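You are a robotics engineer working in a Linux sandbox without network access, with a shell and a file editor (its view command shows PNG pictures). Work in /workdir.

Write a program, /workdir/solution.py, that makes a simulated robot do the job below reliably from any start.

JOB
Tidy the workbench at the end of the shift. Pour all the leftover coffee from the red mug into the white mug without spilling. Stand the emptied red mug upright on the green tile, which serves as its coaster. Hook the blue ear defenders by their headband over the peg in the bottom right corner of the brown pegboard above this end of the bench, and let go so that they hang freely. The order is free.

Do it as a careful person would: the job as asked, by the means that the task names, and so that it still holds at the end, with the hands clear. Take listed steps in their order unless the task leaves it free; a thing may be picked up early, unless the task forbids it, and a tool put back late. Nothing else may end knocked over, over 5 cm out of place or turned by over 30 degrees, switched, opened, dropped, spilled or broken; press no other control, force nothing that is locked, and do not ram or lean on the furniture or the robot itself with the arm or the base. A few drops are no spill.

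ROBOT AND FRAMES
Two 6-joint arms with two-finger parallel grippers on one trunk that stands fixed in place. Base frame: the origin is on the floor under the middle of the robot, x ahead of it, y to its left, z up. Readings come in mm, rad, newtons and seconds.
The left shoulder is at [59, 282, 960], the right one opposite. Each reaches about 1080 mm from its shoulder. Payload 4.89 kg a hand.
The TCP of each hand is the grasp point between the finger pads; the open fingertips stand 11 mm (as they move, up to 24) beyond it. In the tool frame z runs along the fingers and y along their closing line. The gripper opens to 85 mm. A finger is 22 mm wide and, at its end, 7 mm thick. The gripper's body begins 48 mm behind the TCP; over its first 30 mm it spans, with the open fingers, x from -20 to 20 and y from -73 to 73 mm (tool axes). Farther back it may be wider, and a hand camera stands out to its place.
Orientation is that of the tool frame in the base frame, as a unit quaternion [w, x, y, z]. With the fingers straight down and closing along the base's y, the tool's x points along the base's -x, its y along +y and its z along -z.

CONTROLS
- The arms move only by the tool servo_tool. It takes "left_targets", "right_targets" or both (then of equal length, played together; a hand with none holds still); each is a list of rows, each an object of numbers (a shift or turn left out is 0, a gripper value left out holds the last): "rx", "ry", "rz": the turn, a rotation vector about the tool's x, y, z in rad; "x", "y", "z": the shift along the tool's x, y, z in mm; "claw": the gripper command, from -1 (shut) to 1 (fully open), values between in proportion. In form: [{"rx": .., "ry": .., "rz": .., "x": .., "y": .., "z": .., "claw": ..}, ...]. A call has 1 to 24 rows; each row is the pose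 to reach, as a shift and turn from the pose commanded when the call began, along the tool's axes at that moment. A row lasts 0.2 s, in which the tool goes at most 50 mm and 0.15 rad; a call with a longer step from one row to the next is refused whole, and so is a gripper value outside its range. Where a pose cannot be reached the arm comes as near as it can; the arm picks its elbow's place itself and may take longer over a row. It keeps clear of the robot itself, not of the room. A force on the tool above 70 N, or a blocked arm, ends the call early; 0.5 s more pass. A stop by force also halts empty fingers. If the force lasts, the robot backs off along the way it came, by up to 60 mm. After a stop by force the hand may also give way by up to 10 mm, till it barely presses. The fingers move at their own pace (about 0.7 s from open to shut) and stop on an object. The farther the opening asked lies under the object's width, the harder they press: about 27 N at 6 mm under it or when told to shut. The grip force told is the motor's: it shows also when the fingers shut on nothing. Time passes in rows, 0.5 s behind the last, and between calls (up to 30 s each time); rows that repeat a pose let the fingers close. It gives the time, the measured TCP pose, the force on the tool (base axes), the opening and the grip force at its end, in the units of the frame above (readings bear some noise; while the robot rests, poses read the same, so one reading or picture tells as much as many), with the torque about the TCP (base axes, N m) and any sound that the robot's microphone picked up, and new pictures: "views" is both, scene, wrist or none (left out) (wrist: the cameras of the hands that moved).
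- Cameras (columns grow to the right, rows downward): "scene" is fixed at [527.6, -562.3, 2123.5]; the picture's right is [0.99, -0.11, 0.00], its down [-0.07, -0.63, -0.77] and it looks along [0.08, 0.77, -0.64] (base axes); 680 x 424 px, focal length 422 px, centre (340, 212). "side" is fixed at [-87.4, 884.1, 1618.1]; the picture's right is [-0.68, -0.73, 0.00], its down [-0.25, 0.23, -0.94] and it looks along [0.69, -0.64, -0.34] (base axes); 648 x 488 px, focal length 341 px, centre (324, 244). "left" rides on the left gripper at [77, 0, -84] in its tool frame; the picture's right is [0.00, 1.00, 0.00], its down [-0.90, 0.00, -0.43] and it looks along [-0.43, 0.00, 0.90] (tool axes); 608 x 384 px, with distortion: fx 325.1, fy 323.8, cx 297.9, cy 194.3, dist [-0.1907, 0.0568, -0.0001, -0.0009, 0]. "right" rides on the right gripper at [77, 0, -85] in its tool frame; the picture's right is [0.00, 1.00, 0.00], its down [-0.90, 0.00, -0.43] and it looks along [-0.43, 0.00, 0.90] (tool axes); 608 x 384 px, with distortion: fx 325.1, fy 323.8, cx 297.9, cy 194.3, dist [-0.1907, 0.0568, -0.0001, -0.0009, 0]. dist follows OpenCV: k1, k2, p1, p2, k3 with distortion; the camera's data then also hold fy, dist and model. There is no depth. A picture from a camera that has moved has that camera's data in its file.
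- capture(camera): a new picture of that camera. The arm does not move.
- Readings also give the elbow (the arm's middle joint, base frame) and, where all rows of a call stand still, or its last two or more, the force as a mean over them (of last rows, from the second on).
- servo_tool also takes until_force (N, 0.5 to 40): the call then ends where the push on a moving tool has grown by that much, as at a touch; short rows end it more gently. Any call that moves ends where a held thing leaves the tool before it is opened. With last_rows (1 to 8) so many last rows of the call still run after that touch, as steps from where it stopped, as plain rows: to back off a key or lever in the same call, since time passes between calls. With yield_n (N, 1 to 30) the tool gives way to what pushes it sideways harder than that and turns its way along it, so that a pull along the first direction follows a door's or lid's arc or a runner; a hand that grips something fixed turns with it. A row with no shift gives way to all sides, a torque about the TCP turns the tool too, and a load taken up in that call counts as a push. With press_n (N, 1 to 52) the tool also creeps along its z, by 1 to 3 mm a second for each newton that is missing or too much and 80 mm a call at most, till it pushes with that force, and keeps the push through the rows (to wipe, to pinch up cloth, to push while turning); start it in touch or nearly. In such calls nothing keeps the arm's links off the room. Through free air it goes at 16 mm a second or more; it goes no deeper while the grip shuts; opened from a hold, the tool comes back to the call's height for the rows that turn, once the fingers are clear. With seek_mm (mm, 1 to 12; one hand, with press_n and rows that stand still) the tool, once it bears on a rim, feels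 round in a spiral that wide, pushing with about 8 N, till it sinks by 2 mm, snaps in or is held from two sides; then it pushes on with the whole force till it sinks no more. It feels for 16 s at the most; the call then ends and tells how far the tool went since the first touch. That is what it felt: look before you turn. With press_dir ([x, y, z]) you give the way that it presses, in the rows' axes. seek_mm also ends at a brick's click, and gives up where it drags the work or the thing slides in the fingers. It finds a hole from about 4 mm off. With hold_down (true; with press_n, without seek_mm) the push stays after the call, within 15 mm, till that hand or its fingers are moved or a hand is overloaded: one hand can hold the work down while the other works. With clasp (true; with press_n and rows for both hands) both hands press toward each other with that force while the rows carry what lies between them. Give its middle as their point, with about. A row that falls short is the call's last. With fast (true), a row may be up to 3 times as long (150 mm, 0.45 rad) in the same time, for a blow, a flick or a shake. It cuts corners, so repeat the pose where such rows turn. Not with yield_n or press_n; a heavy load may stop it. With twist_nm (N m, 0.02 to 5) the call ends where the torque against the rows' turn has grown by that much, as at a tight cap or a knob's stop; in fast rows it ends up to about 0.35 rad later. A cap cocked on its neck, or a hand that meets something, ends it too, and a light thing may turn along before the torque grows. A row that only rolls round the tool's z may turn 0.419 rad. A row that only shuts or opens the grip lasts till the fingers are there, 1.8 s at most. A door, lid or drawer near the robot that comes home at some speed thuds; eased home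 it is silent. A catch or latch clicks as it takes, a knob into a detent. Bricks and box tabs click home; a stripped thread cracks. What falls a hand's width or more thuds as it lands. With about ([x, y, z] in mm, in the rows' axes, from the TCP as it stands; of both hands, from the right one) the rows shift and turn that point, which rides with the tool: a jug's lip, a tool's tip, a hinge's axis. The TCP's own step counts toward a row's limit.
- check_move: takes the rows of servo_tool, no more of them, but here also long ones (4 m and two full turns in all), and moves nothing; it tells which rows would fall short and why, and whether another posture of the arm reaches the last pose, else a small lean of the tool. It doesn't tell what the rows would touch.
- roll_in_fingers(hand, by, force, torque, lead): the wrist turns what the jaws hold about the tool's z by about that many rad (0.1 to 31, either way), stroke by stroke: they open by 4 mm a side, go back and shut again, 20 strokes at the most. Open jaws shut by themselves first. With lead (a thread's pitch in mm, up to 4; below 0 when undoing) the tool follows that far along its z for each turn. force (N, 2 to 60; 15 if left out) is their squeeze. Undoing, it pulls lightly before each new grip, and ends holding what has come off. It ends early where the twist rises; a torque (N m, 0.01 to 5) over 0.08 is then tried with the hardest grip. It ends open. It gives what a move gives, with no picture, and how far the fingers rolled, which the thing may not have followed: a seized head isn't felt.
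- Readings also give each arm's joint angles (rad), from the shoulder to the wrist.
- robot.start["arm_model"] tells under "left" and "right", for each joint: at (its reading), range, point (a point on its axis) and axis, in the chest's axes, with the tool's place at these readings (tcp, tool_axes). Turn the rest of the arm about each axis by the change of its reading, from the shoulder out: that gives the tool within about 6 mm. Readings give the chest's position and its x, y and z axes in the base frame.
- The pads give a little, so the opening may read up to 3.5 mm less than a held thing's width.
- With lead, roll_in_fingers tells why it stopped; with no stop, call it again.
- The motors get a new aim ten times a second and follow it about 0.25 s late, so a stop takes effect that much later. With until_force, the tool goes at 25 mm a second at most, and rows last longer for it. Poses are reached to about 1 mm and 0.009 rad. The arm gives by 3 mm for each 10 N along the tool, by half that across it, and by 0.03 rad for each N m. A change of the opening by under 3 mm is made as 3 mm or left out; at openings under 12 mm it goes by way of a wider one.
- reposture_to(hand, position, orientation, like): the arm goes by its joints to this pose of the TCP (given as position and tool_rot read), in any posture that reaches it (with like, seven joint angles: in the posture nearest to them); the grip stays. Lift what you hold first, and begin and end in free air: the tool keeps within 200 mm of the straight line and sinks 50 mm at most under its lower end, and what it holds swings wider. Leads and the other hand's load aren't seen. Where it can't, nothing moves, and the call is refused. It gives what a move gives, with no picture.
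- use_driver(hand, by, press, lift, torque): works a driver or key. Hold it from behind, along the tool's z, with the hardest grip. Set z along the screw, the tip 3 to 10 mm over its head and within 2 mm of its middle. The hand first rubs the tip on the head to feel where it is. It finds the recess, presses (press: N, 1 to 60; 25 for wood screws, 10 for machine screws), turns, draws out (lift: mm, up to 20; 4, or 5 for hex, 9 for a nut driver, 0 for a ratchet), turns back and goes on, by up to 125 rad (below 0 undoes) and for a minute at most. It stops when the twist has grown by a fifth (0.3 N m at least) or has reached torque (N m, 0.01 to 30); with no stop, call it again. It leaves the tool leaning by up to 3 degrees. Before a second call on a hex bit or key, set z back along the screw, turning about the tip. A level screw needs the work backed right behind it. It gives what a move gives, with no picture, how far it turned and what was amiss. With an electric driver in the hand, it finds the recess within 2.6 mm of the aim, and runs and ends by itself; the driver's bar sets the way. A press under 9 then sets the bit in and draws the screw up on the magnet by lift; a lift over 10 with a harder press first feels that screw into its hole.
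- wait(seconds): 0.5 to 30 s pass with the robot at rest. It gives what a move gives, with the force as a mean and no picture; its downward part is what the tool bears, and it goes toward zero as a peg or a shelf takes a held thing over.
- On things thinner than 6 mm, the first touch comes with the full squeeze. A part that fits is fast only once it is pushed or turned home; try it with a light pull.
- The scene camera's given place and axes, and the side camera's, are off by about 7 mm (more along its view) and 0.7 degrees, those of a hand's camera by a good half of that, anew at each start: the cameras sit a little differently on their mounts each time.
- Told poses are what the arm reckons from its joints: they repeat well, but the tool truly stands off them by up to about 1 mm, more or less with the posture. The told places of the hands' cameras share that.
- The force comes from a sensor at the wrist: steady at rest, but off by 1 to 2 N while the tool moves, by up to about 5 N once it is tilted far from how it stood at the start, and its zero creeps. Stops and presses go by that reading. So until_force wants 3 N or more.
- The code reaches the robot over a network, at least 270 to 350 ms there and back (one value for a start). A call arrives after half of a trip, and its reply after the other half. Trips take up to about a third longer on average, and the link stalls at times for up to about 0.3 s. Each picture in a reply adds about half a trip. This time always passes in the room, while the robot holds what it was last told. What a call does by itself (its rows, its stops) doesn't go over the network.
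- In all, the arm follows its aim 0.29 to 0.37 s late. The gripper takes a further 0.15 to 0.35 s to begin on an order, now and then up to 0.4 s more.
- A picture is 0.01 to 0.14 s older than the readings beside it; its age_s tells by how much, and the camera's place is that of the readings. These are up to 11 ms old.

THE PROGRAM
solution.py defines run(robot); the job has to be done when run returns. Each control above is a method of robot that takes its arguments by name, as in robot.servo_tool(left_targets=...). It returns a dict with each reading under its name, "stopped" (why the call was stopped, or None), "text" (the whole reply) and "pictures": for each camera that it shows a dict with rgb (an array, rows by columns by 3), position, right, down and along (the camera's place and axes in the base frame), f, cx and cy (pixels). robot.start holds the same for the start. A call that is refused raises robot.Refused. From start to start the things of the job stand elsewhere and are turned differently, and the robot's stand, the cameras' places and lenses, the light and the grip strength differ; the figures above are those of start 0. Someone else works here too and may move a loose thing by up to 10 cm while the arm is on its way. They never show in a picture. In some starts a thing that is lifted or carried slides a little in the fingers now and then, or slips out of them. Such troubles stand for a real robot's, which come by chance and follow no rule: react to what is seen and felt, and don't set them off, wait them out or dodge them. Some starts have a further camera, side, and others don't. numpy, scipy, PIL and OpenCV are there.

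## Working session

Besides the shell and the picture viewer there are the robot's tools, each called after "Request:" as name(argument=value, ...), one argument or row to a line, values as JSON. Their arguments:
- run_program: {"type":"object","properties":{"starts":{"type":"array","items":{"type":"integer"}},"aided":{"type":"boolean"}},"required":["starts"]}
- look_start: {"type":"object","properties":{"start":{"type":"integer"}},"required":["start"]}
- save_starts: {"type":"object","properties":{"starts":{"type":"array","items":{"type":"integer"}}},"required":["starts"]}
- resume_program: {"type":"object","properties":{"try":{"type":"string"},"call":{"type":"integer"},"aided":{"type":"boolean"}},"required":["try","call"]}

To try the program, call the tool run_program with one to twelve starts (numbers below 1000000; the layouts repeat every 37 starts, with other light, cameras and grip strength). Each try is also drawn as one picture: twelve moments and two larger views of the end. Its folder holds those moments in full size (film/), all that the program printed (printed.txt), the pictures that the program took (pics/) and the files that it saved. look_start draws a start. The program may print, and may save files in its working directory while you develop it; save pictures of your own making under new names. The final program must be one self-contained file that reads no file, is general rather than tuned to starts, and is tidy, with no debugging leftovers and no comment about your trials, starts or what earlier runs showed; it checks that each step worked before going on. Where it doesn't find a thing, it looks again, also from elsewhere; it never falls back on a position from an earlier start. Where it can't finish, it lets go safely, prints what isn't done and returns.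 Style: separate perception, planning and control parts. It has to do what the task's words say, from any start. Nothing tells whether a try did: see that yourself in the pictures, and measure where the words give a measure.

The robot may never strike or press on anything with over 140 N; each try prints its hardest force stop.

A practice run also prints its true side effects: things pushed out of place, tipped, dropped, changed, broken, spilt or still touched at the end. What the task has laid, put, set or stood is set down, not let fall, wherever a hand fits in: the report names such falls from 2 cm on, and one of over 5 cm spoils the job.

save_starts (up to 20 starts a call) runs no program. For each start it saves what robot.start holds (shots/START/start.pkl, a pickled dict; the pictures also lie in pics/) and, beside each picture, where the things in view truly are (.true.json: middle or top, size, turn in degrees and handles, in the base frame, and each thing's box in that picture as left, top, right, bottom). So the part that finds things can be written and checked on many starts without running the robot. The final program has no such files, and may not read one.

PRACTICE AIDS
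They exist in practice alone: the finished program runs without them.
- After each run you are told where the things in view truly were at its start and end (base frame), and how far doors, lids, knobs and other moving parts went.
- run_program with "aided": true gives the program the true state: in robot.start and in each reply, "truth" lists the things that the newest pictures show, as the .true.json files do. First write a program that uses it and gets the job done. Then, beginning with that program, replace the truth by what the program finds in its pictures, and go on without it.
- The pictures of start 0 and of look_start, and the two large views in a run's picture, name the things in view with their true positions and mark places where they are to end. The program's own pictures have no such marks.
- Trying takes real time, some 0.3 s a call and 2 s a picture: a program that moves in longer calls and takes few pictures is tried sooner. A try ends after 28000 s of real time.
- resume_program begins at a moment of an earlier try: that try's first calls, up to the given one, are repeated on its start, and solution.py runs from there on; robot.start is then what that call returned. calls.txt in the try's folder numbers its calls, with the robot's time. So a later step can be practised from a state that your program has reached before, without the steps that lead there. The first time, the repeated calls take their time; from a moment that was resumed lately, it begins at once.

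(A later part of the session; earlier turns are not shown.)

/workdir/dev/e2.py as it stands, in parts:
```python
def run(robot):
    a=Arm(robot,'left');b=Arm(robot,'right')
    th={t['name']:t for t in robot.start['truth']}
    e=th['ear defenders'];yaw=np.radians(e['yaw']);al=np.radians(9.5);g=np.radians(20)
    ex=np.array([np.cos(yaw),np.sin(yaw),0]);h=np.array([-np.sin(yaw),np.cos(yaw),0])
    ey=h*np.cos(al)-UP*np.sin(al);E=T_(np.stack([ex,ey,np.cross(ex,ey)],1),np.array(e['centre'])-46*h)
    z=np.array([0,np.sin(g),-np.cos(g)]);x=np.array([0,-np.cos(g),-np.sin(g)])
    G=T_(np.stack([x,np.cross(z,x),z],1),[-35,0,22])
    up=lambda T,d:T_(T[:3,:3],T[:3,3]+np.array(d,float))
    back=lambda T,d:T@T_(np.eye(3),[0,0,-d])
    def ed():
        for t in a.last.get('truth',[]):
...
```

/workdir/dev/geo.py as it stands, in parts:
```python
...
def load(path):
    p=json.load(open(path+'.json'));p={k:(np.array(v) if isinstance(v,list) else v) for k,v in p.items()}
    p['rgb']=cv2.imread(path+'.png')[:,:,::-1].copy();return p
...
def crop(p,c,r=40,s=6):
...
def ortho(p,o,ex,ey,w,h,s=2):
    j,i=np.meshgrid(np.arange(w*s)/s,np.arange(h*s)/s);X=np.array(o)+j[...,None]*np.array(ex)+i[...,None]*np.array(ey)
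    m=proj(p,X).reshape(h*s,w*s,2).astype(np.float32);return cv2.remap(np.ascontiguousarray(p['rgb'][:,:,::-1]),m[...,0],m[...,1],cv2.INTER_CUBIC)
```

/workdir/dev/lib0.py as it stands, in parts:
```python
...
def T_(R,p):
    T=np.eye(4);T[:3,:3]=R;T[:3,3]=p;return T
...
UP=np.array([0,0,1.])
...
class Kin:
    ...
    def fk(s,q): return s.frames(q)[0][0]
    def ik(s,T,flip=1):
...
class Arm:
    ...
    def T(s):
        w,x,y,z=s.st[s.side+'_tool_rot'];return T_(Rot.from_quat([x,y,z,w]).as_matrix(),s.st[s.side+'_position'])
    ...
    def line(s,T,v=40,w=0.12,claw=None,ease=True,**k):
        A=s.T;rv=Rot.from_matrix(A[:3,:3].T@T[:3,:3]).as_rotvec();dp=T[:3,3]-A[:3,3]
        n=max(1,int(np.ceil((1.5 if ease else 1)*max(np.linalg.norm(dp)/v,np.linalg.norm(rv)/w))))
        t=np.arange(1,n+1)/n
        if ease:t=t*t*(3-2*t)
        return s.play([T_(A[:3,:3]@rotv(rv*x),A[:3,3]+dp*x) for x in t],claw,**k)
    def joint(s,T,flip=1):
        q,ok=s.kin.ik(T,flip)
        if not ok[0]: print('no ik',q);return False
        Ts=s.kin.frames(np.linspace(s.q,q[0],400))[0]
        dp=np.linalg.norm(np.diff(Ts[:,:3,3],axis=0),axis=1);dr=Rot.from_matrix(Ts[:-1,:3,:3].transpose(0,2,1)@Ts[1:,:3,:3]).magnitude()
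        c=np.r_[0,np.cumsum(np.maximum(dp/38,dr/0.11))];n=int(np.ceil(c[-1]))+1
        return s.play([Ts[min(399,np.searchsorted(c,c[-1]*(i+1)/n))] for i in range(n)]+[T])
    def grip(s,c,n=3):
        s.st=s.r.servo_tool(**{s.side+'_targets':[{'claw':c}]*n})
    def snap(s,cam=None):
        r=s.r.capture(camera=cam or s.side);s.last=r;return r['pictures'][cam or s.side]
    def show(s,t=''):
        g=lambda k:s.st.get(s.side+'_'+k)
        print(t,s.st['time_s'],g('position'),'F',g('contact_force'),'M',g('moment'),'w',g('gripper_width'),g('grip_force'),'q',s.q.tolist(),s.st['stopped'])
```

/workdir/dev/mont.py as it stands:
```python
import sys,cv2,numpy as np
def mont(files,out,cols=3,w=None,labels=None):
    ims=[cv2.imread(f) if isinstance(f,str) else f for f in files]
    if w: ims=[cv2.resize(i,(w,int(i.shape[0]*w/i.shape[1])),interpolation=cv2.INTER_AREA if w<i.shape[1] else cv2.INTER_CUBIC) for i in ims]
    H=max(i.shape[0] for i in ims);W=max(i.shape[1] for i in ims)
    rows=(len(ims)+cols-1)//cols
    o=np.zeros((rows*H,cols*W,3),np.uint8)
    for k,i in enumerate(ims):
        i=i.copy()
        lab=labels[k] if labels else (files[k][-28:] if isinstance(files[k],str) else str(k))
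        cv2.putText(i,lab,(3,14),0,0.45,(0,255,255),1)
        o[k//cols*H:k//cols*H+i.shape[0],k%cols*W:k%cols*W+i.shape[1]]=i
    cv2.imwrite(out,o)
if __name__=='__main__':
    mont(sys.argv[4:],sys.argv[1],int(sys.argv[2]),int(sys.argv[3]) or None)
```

View /tmp/a.png

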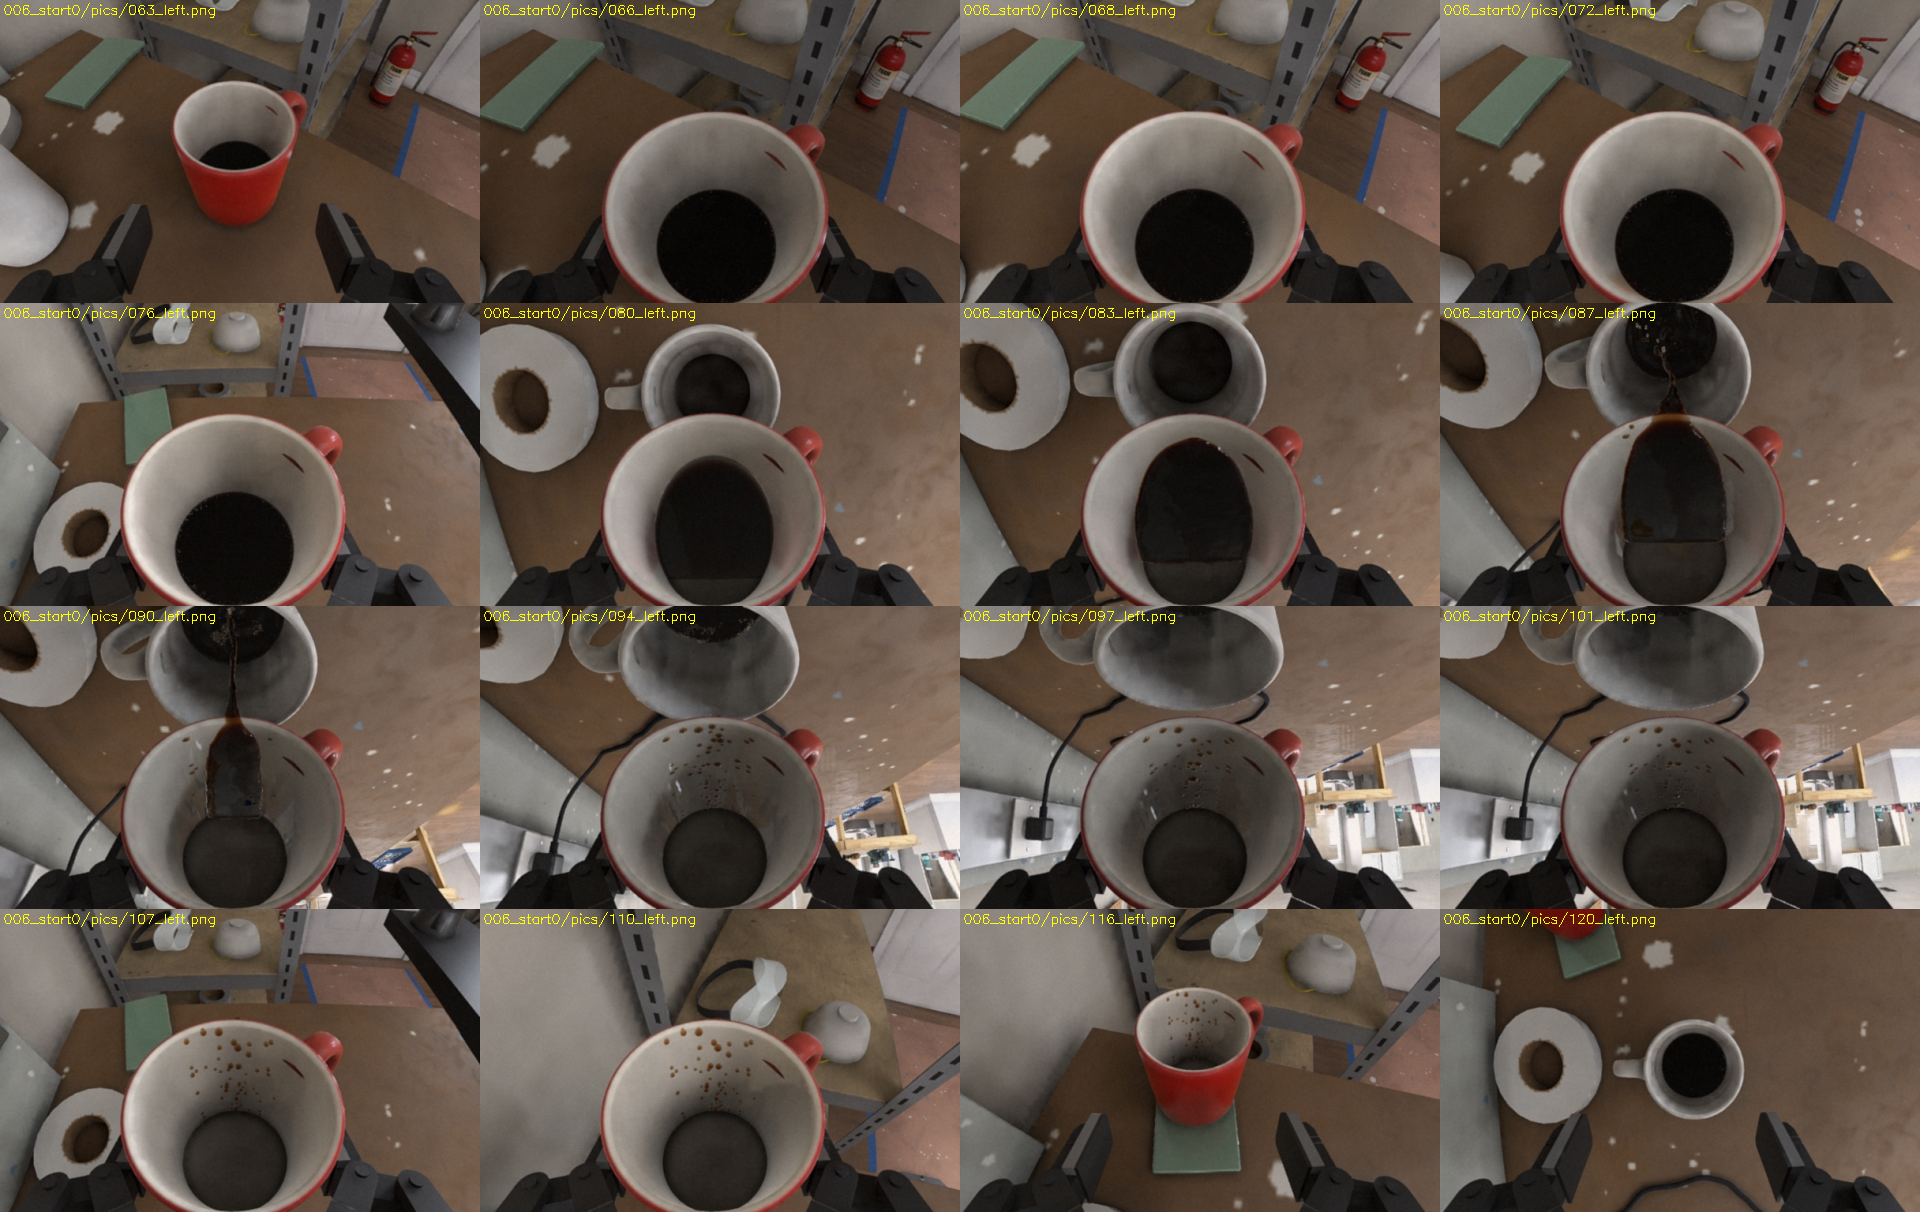

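View /tmp/b.png

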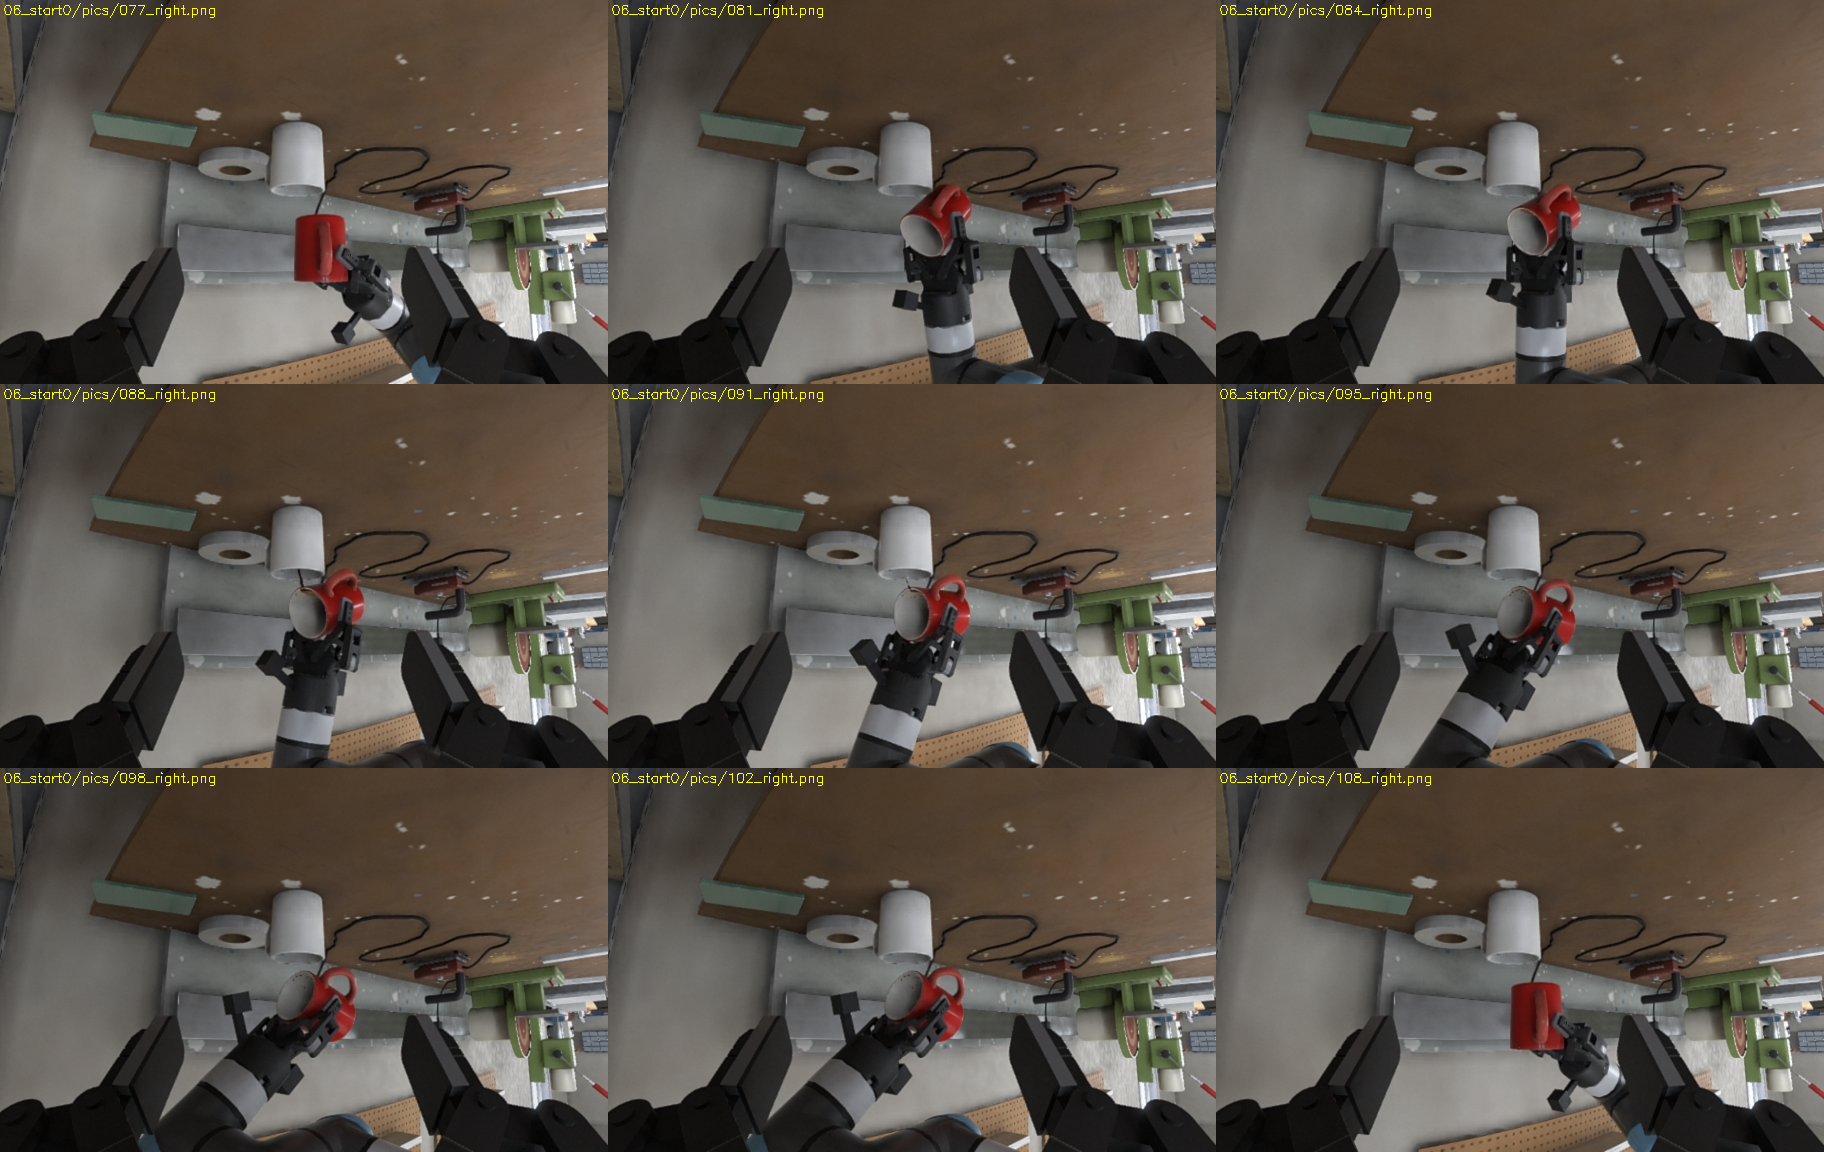

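```bash
cd /workdir; python3 - <<'E'
import sys;sys.path.insert(0,'dev')
from geo import *
k=Kin('left')
ims=[]
for n,q in ((102,[0.206, 0.614, 1.218, 1.599, 2.419, 1.878]),(108,[-0.398, 0.538, 1.29, 1.239, 0.644, 0.874])):
    p=load(f'runs/006_start0/pics/{n:03d}_right');T=k.fk(q)
    o=ortho(p,(T@[130,0,-310,1])[:3],T[:3,2],-T[:3,0],380,240,2);o=np.clip(o*1.8,0,255).astype(np.uint8)
    for z in range(-300,61,20):
        for x in range(-100,121,20): cv2.circle(o,(2*(z+310),2*(130-x)),1,(0,255,0) if x and z%100 else (0,0,255),-1)
    ims.append(o)
# rack
R=lambda n:load(f'runs/005_start0/pics/{n:03d}_right');l=lambda n:load(f'runs/006_start0/pics/{n:03d}_left')
ims+= [crop(R(24),(440,210),60,4),crop(load('runs/004_start0/pics/027_left'),(200,170),60,4)]
mont(ims,'/tmp/a.png',2)
ims=[];lab=[]
for i in range(37):
    t=[x for x in json.load(open(f'shots/{i}/pics/000_scene.true.json'))['things'] if x['name']=='mug'][0]
    y=np.radians(t['yaw']);c=np.array([t['centre'][0]-19*np.cos(y),t['centre'][1]-19*np.sin(y),955])
    p=load(f'shots/{i}/pics/000_'+('left' if c[1]>0 else 'right'))
    ims.append(ortho(p,c-[50,50,0],[0,1,0],[1,0,0],100,100,2));lab.append(str(i))
mont(ims,'/tmp/b.png',10,labels=lab)
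E
```

```text
(no output)
```

View /tmp/a.png

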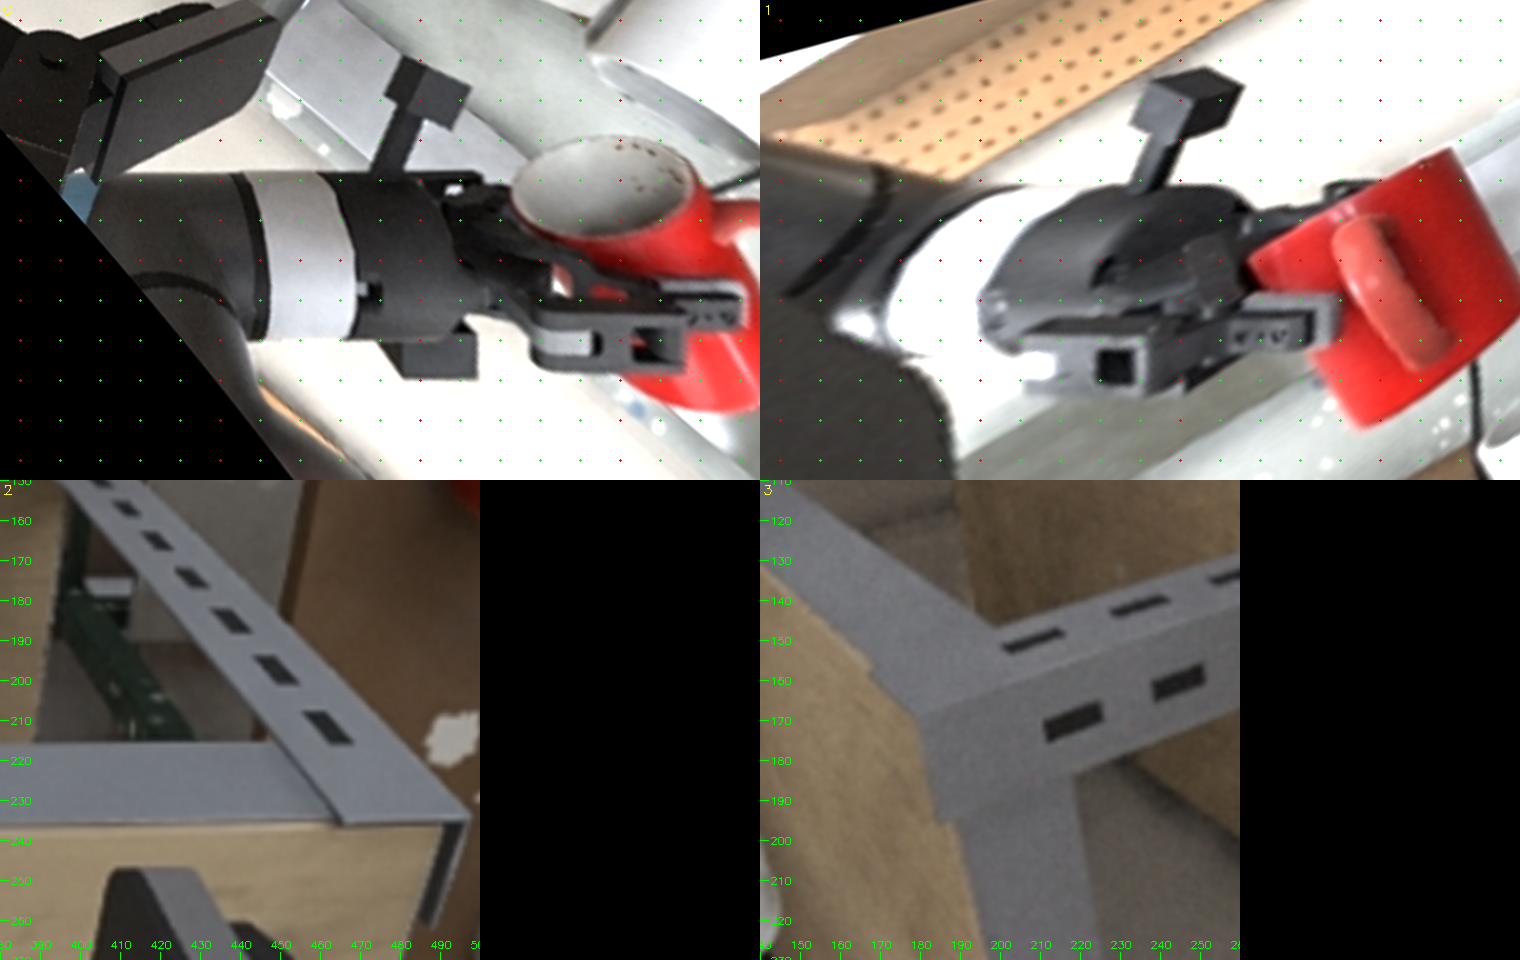

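View /tmp/b.png

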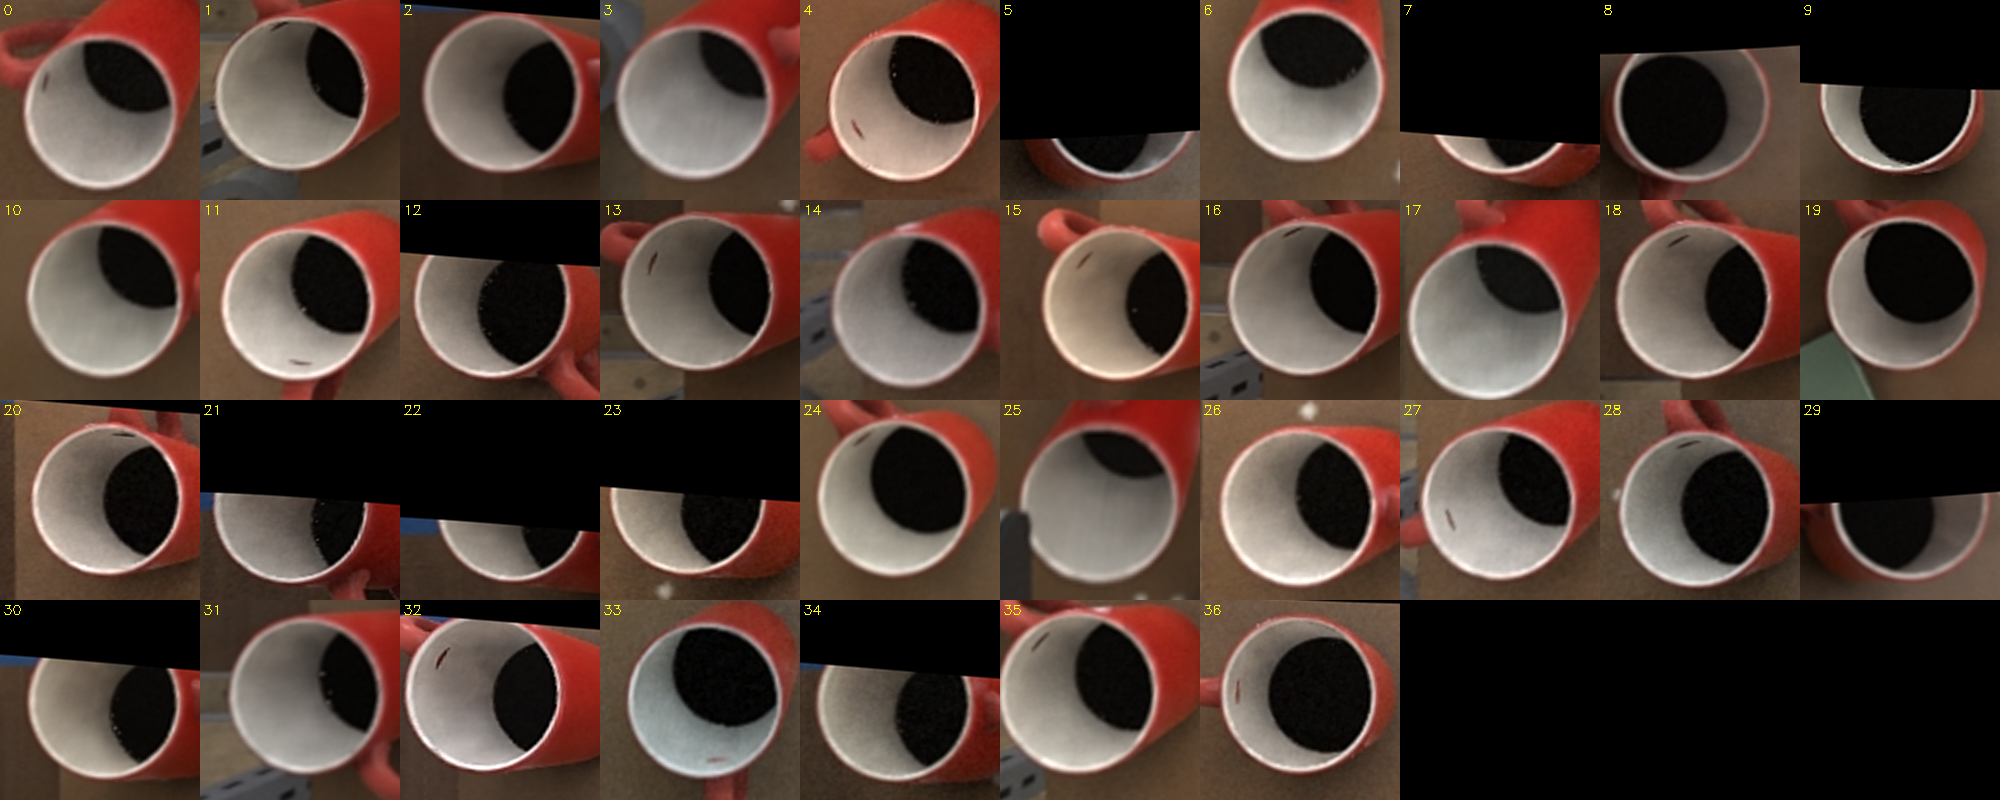

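```bash
cd /workdir; cat > dev/e4.py <<'E'
def run(robot):
    a=Arm(robot,'left')
    al=np.radians(9.5)
    def ed(tr):
        e=[t for t in tr if t['name']=='ear defenders'][0];return e
    up=lambda T,d:T_(T[:3,:3],T[:3,3]+np.array(d,float))
    back=lambda T,d:T@T_(np.eye(3),[0,0,-d])
    def rel(t):
        a.snap();e=ed(a.last['truth']);I=np.linalg.inv(a.T)
        c=(I@[*e['centre'],1])[:3];h=(I@[*e['handles'][0],1])[:3]
        print('  ',t,a.st['time_s'],'c',c.round(),'h',h.round(),'ang',np.degrees(np.arctan2(h[2]-c[2],c[0]-h[0])).round(1),a.st['left_gripper_width'],a.st['left_contact_force'])
    e=ed(robot.start['truth'])
    for z0,y0,gd in ((14,0,10),(6,0,10),(10,6,25)):
        print('case',z0,y0,gd)
        yaw=np.radians(e['yaw']);g=np.radians(gd)
        ex=np.array([np.cos(yaw),np.sin(yaw),0]);h=np.array([-np.sin(yaw),np.cos(yaw),0])
        ey=h*np.cos(al)-UP*np.sin(al);E=T_(np.stack([ex,ey,np.cross(ex,ey)],1),np.array(e['centre'])-46*h)
        z=np.array([0,np.sin(g),-np.cos(g)]);x=np.array([0,-np.cos(g),-np.sin(g)])
        G=T_(np.stack([x,np.cross(z,x),z],1),[-36,y0,z0])
        a.grip(0.45,1)
        a.joint(back(E@G,90));a.line(back(E@G,25))
        a.line(E@G,v=3,until_force=4,ease=False);a.show('down');print('  short',(np.linalg.inv(a.T)@E@G)[:3,3].round(1));rel('in')
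        a.grip(-1,1);T0=a.T;rel('shut')
        a.line(up(a.T,[0,0,40]),v=10);rel('lift')
        a.line(up(a.T,[0,0,160]),v=30);T1=a.T
        t=np.radians(12);ey=np.array([np.sin(t),0,np.cos(t)]);ez=np.array([-np.cos(t),0,np.sin(t)])
        a.joint(T_(np.stack([np.cross(ey,ez),ey,ez],1),np.array([750,382,1400])-137*ey)@G);rel('front')
        a.st=robot.wait(seconds=10);rel('later')
        a.joint(T1);a.line(up(T0,[0,0,25]));rel('back')
        a.line(up(T0,[0,0,-3]),v=3,until_force=3,ease=False);a.grip(0.45,1);a.line(back(a.T,90));a.snap();e=ed(a.last['truth']);print(e)
E
cat dev/lib0.py dev/e4.py > solution.py
```

```text
(no output)
```

Request:
run_program(
  starts=[0],
  aided=true,
)

```text
start 0: the program ran to its end; ended at 157 s after 69 calls; force stops 0; side effects: none; picture: runs/007_start0/film.png
truly, at the start (base frame, mm): mug middle [601.0, 136.0, 907.0], turned -105.0 degrees; mug middle [758.0, 300.0, 907.0], turned 0.0 degrees; subway tile middle [881.0, 111.0, 864.0], turned 106.0 degrees; ear defenders middle [412.0, 444.0, 901.0], turned 164.0 degrees; bottom right south pegboard hook top [995.0, 382.0, 1602.0], turned -90.0 degrees; dust mask middle [691.0, -413.0, 1228.0], turned -94.0 degrees; safety goggles middle [884.0, -447.0, 1233.0], turned -84.0 degrees; dust mask middle [737.0, -189.0, 862.0], turned -80.0 degrees
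truly, at the end (base frame, mm): mug middle [601.0, 136.0, 907.0], turned -105.0 degrees; mug middle [758.0, 300.0, 907.0], turned 0.0 degrees; subway tile middle [881.0, 111.0, 864.0], turned 106.0 degrees; ear defenders middle [408.0, 450.0, 901.0], turned 164.0 degrees; bottom right south pegboard hook top [995.0, 382.0, 1602.0], turned -90.0 degrees; dust mask middle [691.0, -413.0, 1228.0], turned -94.0 degrees; edge iron cord middle [752.0, 635.0, 872.0]; safety goggles middle [884.0, -447.0, 1233.0], turned -84.0 degrees; dust mask middle [737.0, -189.0, 862.0], turned -80.0 degrees
F [0.0, 0.1, 0.0] M [-0.01, 0.01, 0.01] w 61.4 0.0 q [-0.494, -0.098, 2.276, 2.169, 1.564, -2.344] stopped in row 7 (left hand): the force on the tool changed by as much as was asked; the commanded pose now lies on the row's line, as far along as the tool got
  short [-0.4  0.5  9.9]
   in 61.5 c [-45. -36.  16.] h [-136.  -36.   40.] ang 14.8 61.4 [0.0, 0.1, 0.0]
   shut 64.3 c [-46. -38.  16.] h [-135.  -38.   41.] ang 15.5 50.9 [-0.4, 0.4, -0.1]
   lift 67.0 c [-46. -38.  17.] h [-136.  -37.   41.] ang 15.4 50.9 [-0.2, 0.3, -2.6]
   front 77.3 c [-40. -38.  40.] h [-121.  -39.   85.] ang 29.2 51.5 [0.4, 3.6, 1.4]
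   later 88.8 c [-40. -38.  40.] h [-121.  -39.   85.] ang 29.2 51.5 [0.6, 3.4, 1.4]
   back 98.6 c [-44. -37.  37.] h [-130.  -37.   69.] ang 20.1 50.9 [0.3, 0.5, 0.7]
STOP stopped in row 6 (left hand): the force on the tool changed by as much as was asked; the commanded pose now lies on the row's line, as far along as the tool got
{'name': 'ear defenders', 'centre': [409.0, 447.0, 901.0], 'size': [126.0, 191.0, 82.0], 'yaw': 164.0, 'tilt': 0, 'foot_top_z': [860.0, 942.0], 'handles': [[385.0, 360.0, 877.0]]}
case 10 6 25
STOP stopped in row 7 (left hand): the force on the tool changed by as much as was asked; the commanded pose now lies on the row's line, as far along as the tool got
down 112.1 [455.0, 477.5, 919.2] F [-0.3, 0.0, 0.6] M [0.01, -0.05, 0.02] w 61.4 0.1 q [-0.599, -0.045, 2.183, 1.927, 1.401, -2.464] stopped in row 7 (left hand): the force on the tool changed by as much as was asked; the commanded pose now lies on the row's line, as far along as the tool got
  short [-0.9  0.2  9.9]
   in 112.1 c [-35. -36.  29.] h [-116.  -35.   76.] ang 30.5 61.4 [-0.3, 0.0, 0.6]
   shut 114.9 c [-35. -38.  29.] h [-115.  -37.   76.] ang 30.5 51.2 [0.1, 0.2, 0.4]
   lift 117.6 c [-35. -38.  29.] h [-115.  -37.   76.] ang 30.5 50.9 [0.2, -0.2, -1.9]
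   front 128.1 c [-35. -37.  33.] h [-114.  -37.   80.] ang 31.0 50.9 [-0.1, 3.7, 2.8]
   later 139.4 c [-35. -37.  33.] h [-114.  -36.   80.] ang 30.9 50.9 [0.1, 3.3, 3.0]
   back 150.0 c [-29. -38.  40.] h [-108.  -37.   88.] ang 31.9 50.9 [-0.2, -0.4, -1.7]
STOP stopped in row 7 (left hand): the force on the tool changed by as much as was asked; the commanded pose now lies on the row's line, as far along as the tool got
{'name': 'ear defenders', 'centre': [408.0, 450.0, 901.0], 'size': [126.0, 191.0, 82.0], 'yaw': 164.0, 'tilt': 0, 'foot_top_z': [860.0, 942.0], 'handles': [[383.0, 364.0, 877.0]]}
```

```bash
cd /workdir; cut -c1-150 runs/007_start0/printed.txt | head -20; ls runs/007_start0/pics/*left.png | wc -l; python3 dev/mont.py /tmp/a.png 4 480 $(ls runs/007_start0/pics/*left.png | sed -n '2,5p;9,12p;16,19p;21p')
```

```text
case 14 0 10
STOP stopped in row 9 (left hand): the force on the tool changed by as much as was asked; the commanded pose now lies on the row's line, as far along 
down 11.0 [458.7, 476.8, 916.5] F [1.0, -0.2, 0.9] M [0.03, 0.14, 0.0] w 62.4 0.1 q [-0.483, -0.096, 2.274, 2.171, 1.566, -2.335] stopped in row 9 (le
  short [-0.7  0.2  1.7]
   in 11.0 c [-44. -36.  16.] h [-133.  -35.   41.] ang 15.5 62.4 [1.0, -0.2, 0.9]
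   shut 13.8 c [-45. -37.  16.] h [-134.  -37.   41.] ang 15.5 51.2 [-0.2, -0.2, -0.1]
   lift 16.5 c [-44. -38.  16.] h [-134.  -37.   41.] ang 15.5 51.2 [0.0, 0.1, -2.3]
   front 26.8 c [-41. -37.  29.] h [-129.  -37.   62.] ang 21.0 50.9 [0.4, 3.3, 1.1]
   later 38.2 c [-41. -37.  29.] h [-128.  -37.   63.] ang 21.2 50.9 [0.2, 3.1, 1.5]
   back 48.1 c [-42. -38.  35.] h [-129.  -38.   68.] ang 21.1 50.9 [-0.4, 0.9, 0.8]
STOP stopped in row 6 (left hand): the force on the tool changed by as much as was asked; the commanded pose now lies on the row's line, as far along 
{'name': 'ear defenders', 'centre': [411.0, 446.0, 901.0], 'size': [126.0, 191.0, 82.0], 'yaw': 164.0, 'tilt': 0, 'foot_top_z': [860.0, 942.0], 'handl
case 6 0 10
STOP stopped in row 7 (left hand): the force on the tool changed by as much as was asked; the commanded pose now lies on the row's line, as far along 
down 61.5 [457.7, 480.0, 916.8] F [0.0, 0.1, 0.0] M [-0.01, 0.01, 0.01] w 61.4 0.0 q [-0.494, -0.098, 2.276, 2.169, 1.564, -2.344] stopped in row 7 (l
  short [-0.4  0.5  9.9]
   in 61.5 c [-45. -36.  16.] h [-136.  -36.   40.] ang 14.8 61.4 [0.0, 0.1, 0.0]
   shut 64.3 c [-46. -38.  16.] h [-135.  -38.   41.] ang 15.5 50.9 [-0.4, 0.4, -0.1]
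   lift 67.0 c [-46. -38.  17.] h [-136.  -37.   41.] ang 15.4 50.9 [-0.2, 0.3, -2.6]
   front 77.3 c [-40. -38.  40.] h [-121.  -39.   85.] ang 29.2 51.5 [0.4, 3.6, 1.4]
22
```

View /tmp/a.png

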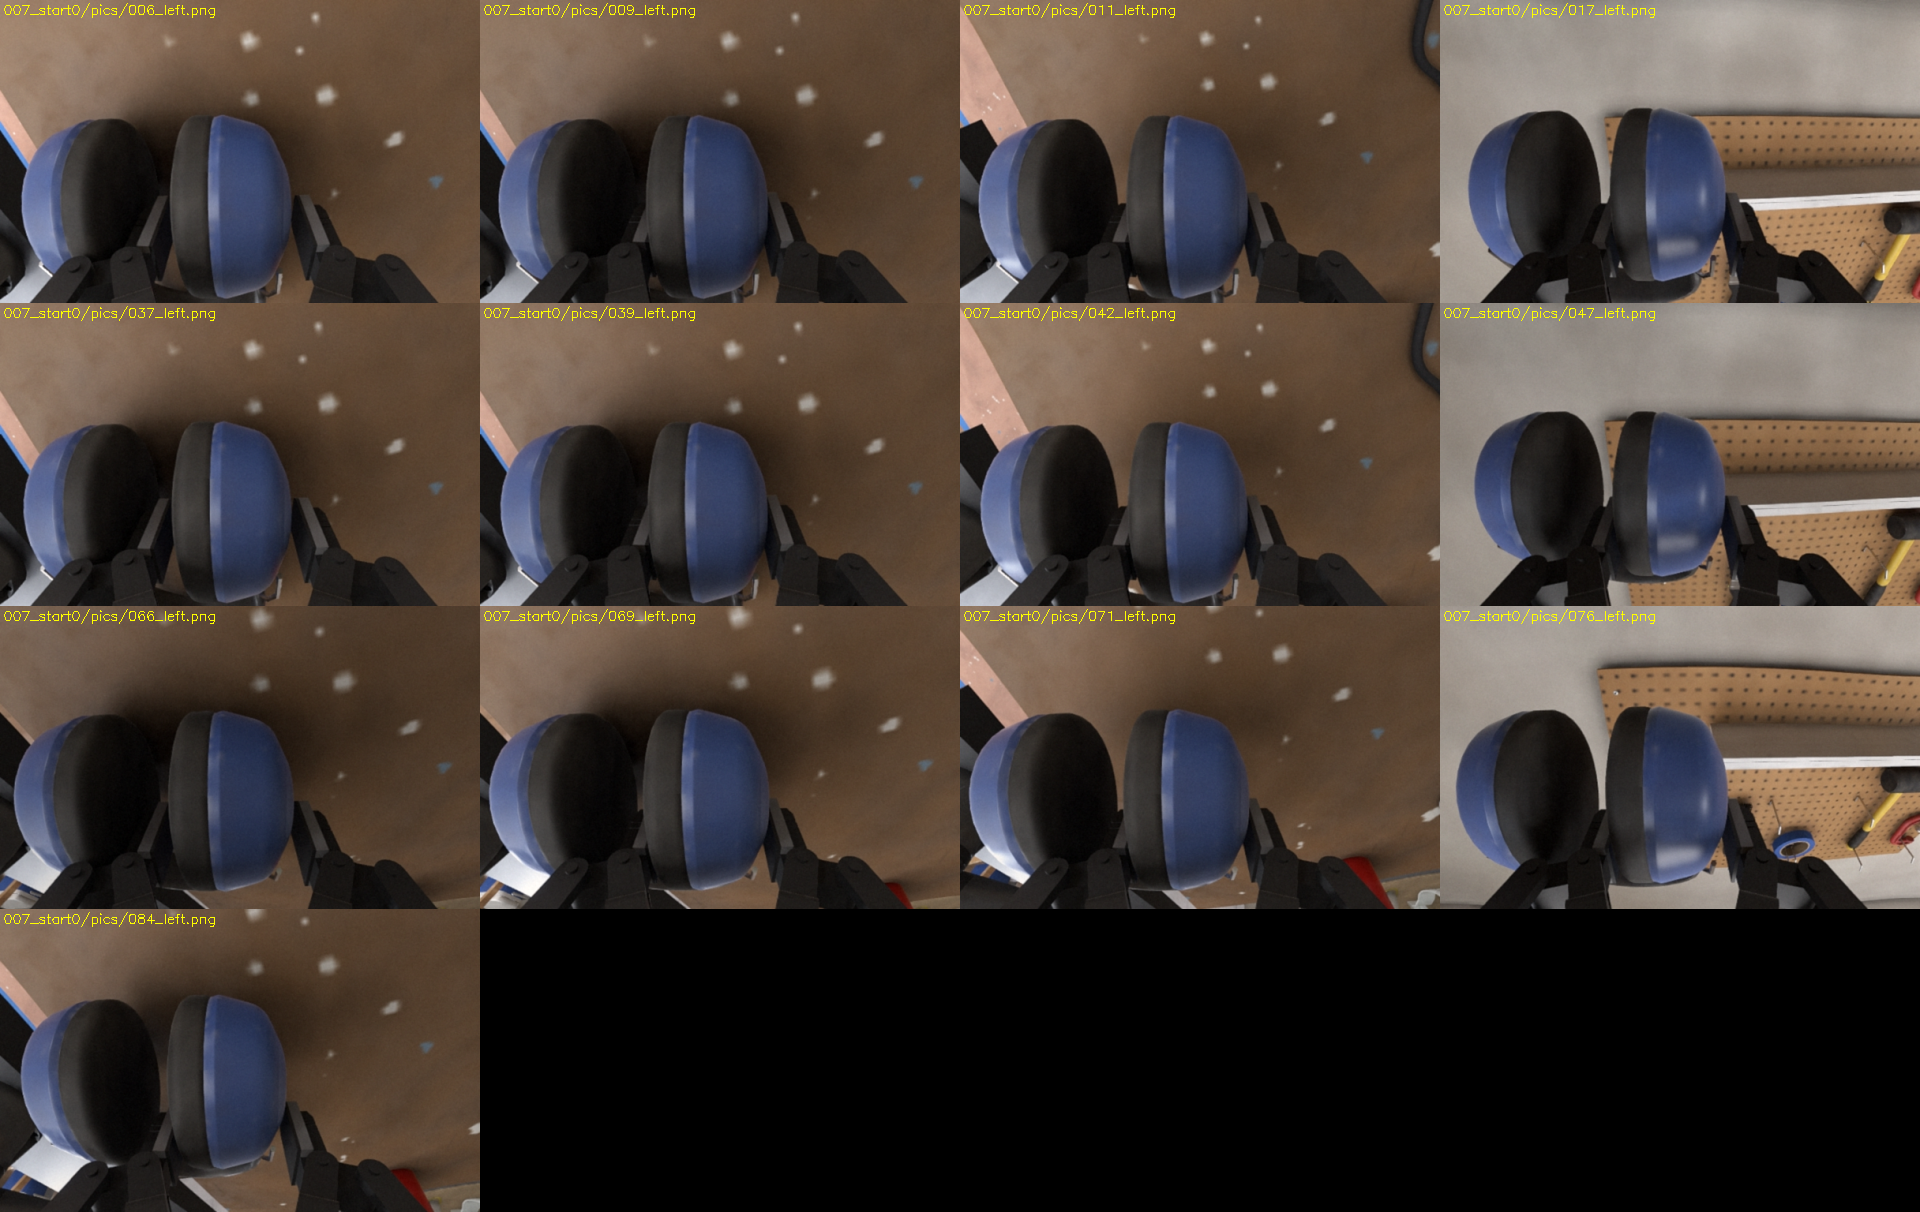

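```bash
cd /workdir; python3 - <<'E'
s=open('dev/e4.py').read()
s=s.replace("((14,0,10),(6,0,10),(10,6,25))","((16,0,10),)")
a=s.index("        a.line(up(a.T,[0,0,160])");b=s.index("        a.line(up(T0,[0,0,-3])")
s=s[:a]+'''        a.line(up(a.T,[0,0,160]),v=20);T1=a.T;rel('high')
        t=np.radians(12);ey=np.array([np.sin(t),0,np.cos(t)]);ez=np.array([-np.cos(t),0,np.sin(t)])
        q1=a.kin.ik(T_(np.stack([np.cross(ey,ez),ey,ez],1),np.array([750,382,1400])-137*ey)@G)[0][0]
        Q=np.linspace(a.q,q1,7)
        for q in Q[1:]: a.line(a.kin.fk(q),v=20,w=0.06);rel('slow')
        for q in Q[-2::-1]: a.line(a.kin.fk(q),v=20,w=0.06);rel('slowback')
        a.joint(a.kin.fk(q1));rel('fast')
        a.joint(T1);rel('fastback');a.line(up(T0,[0,0,35]));rel('back')
'''+s[b:]
open('dev/e5.py','w').write(s)
E
cat dev/lib0.py dev/e5.py > solution.py
```

```text
(no output)
```

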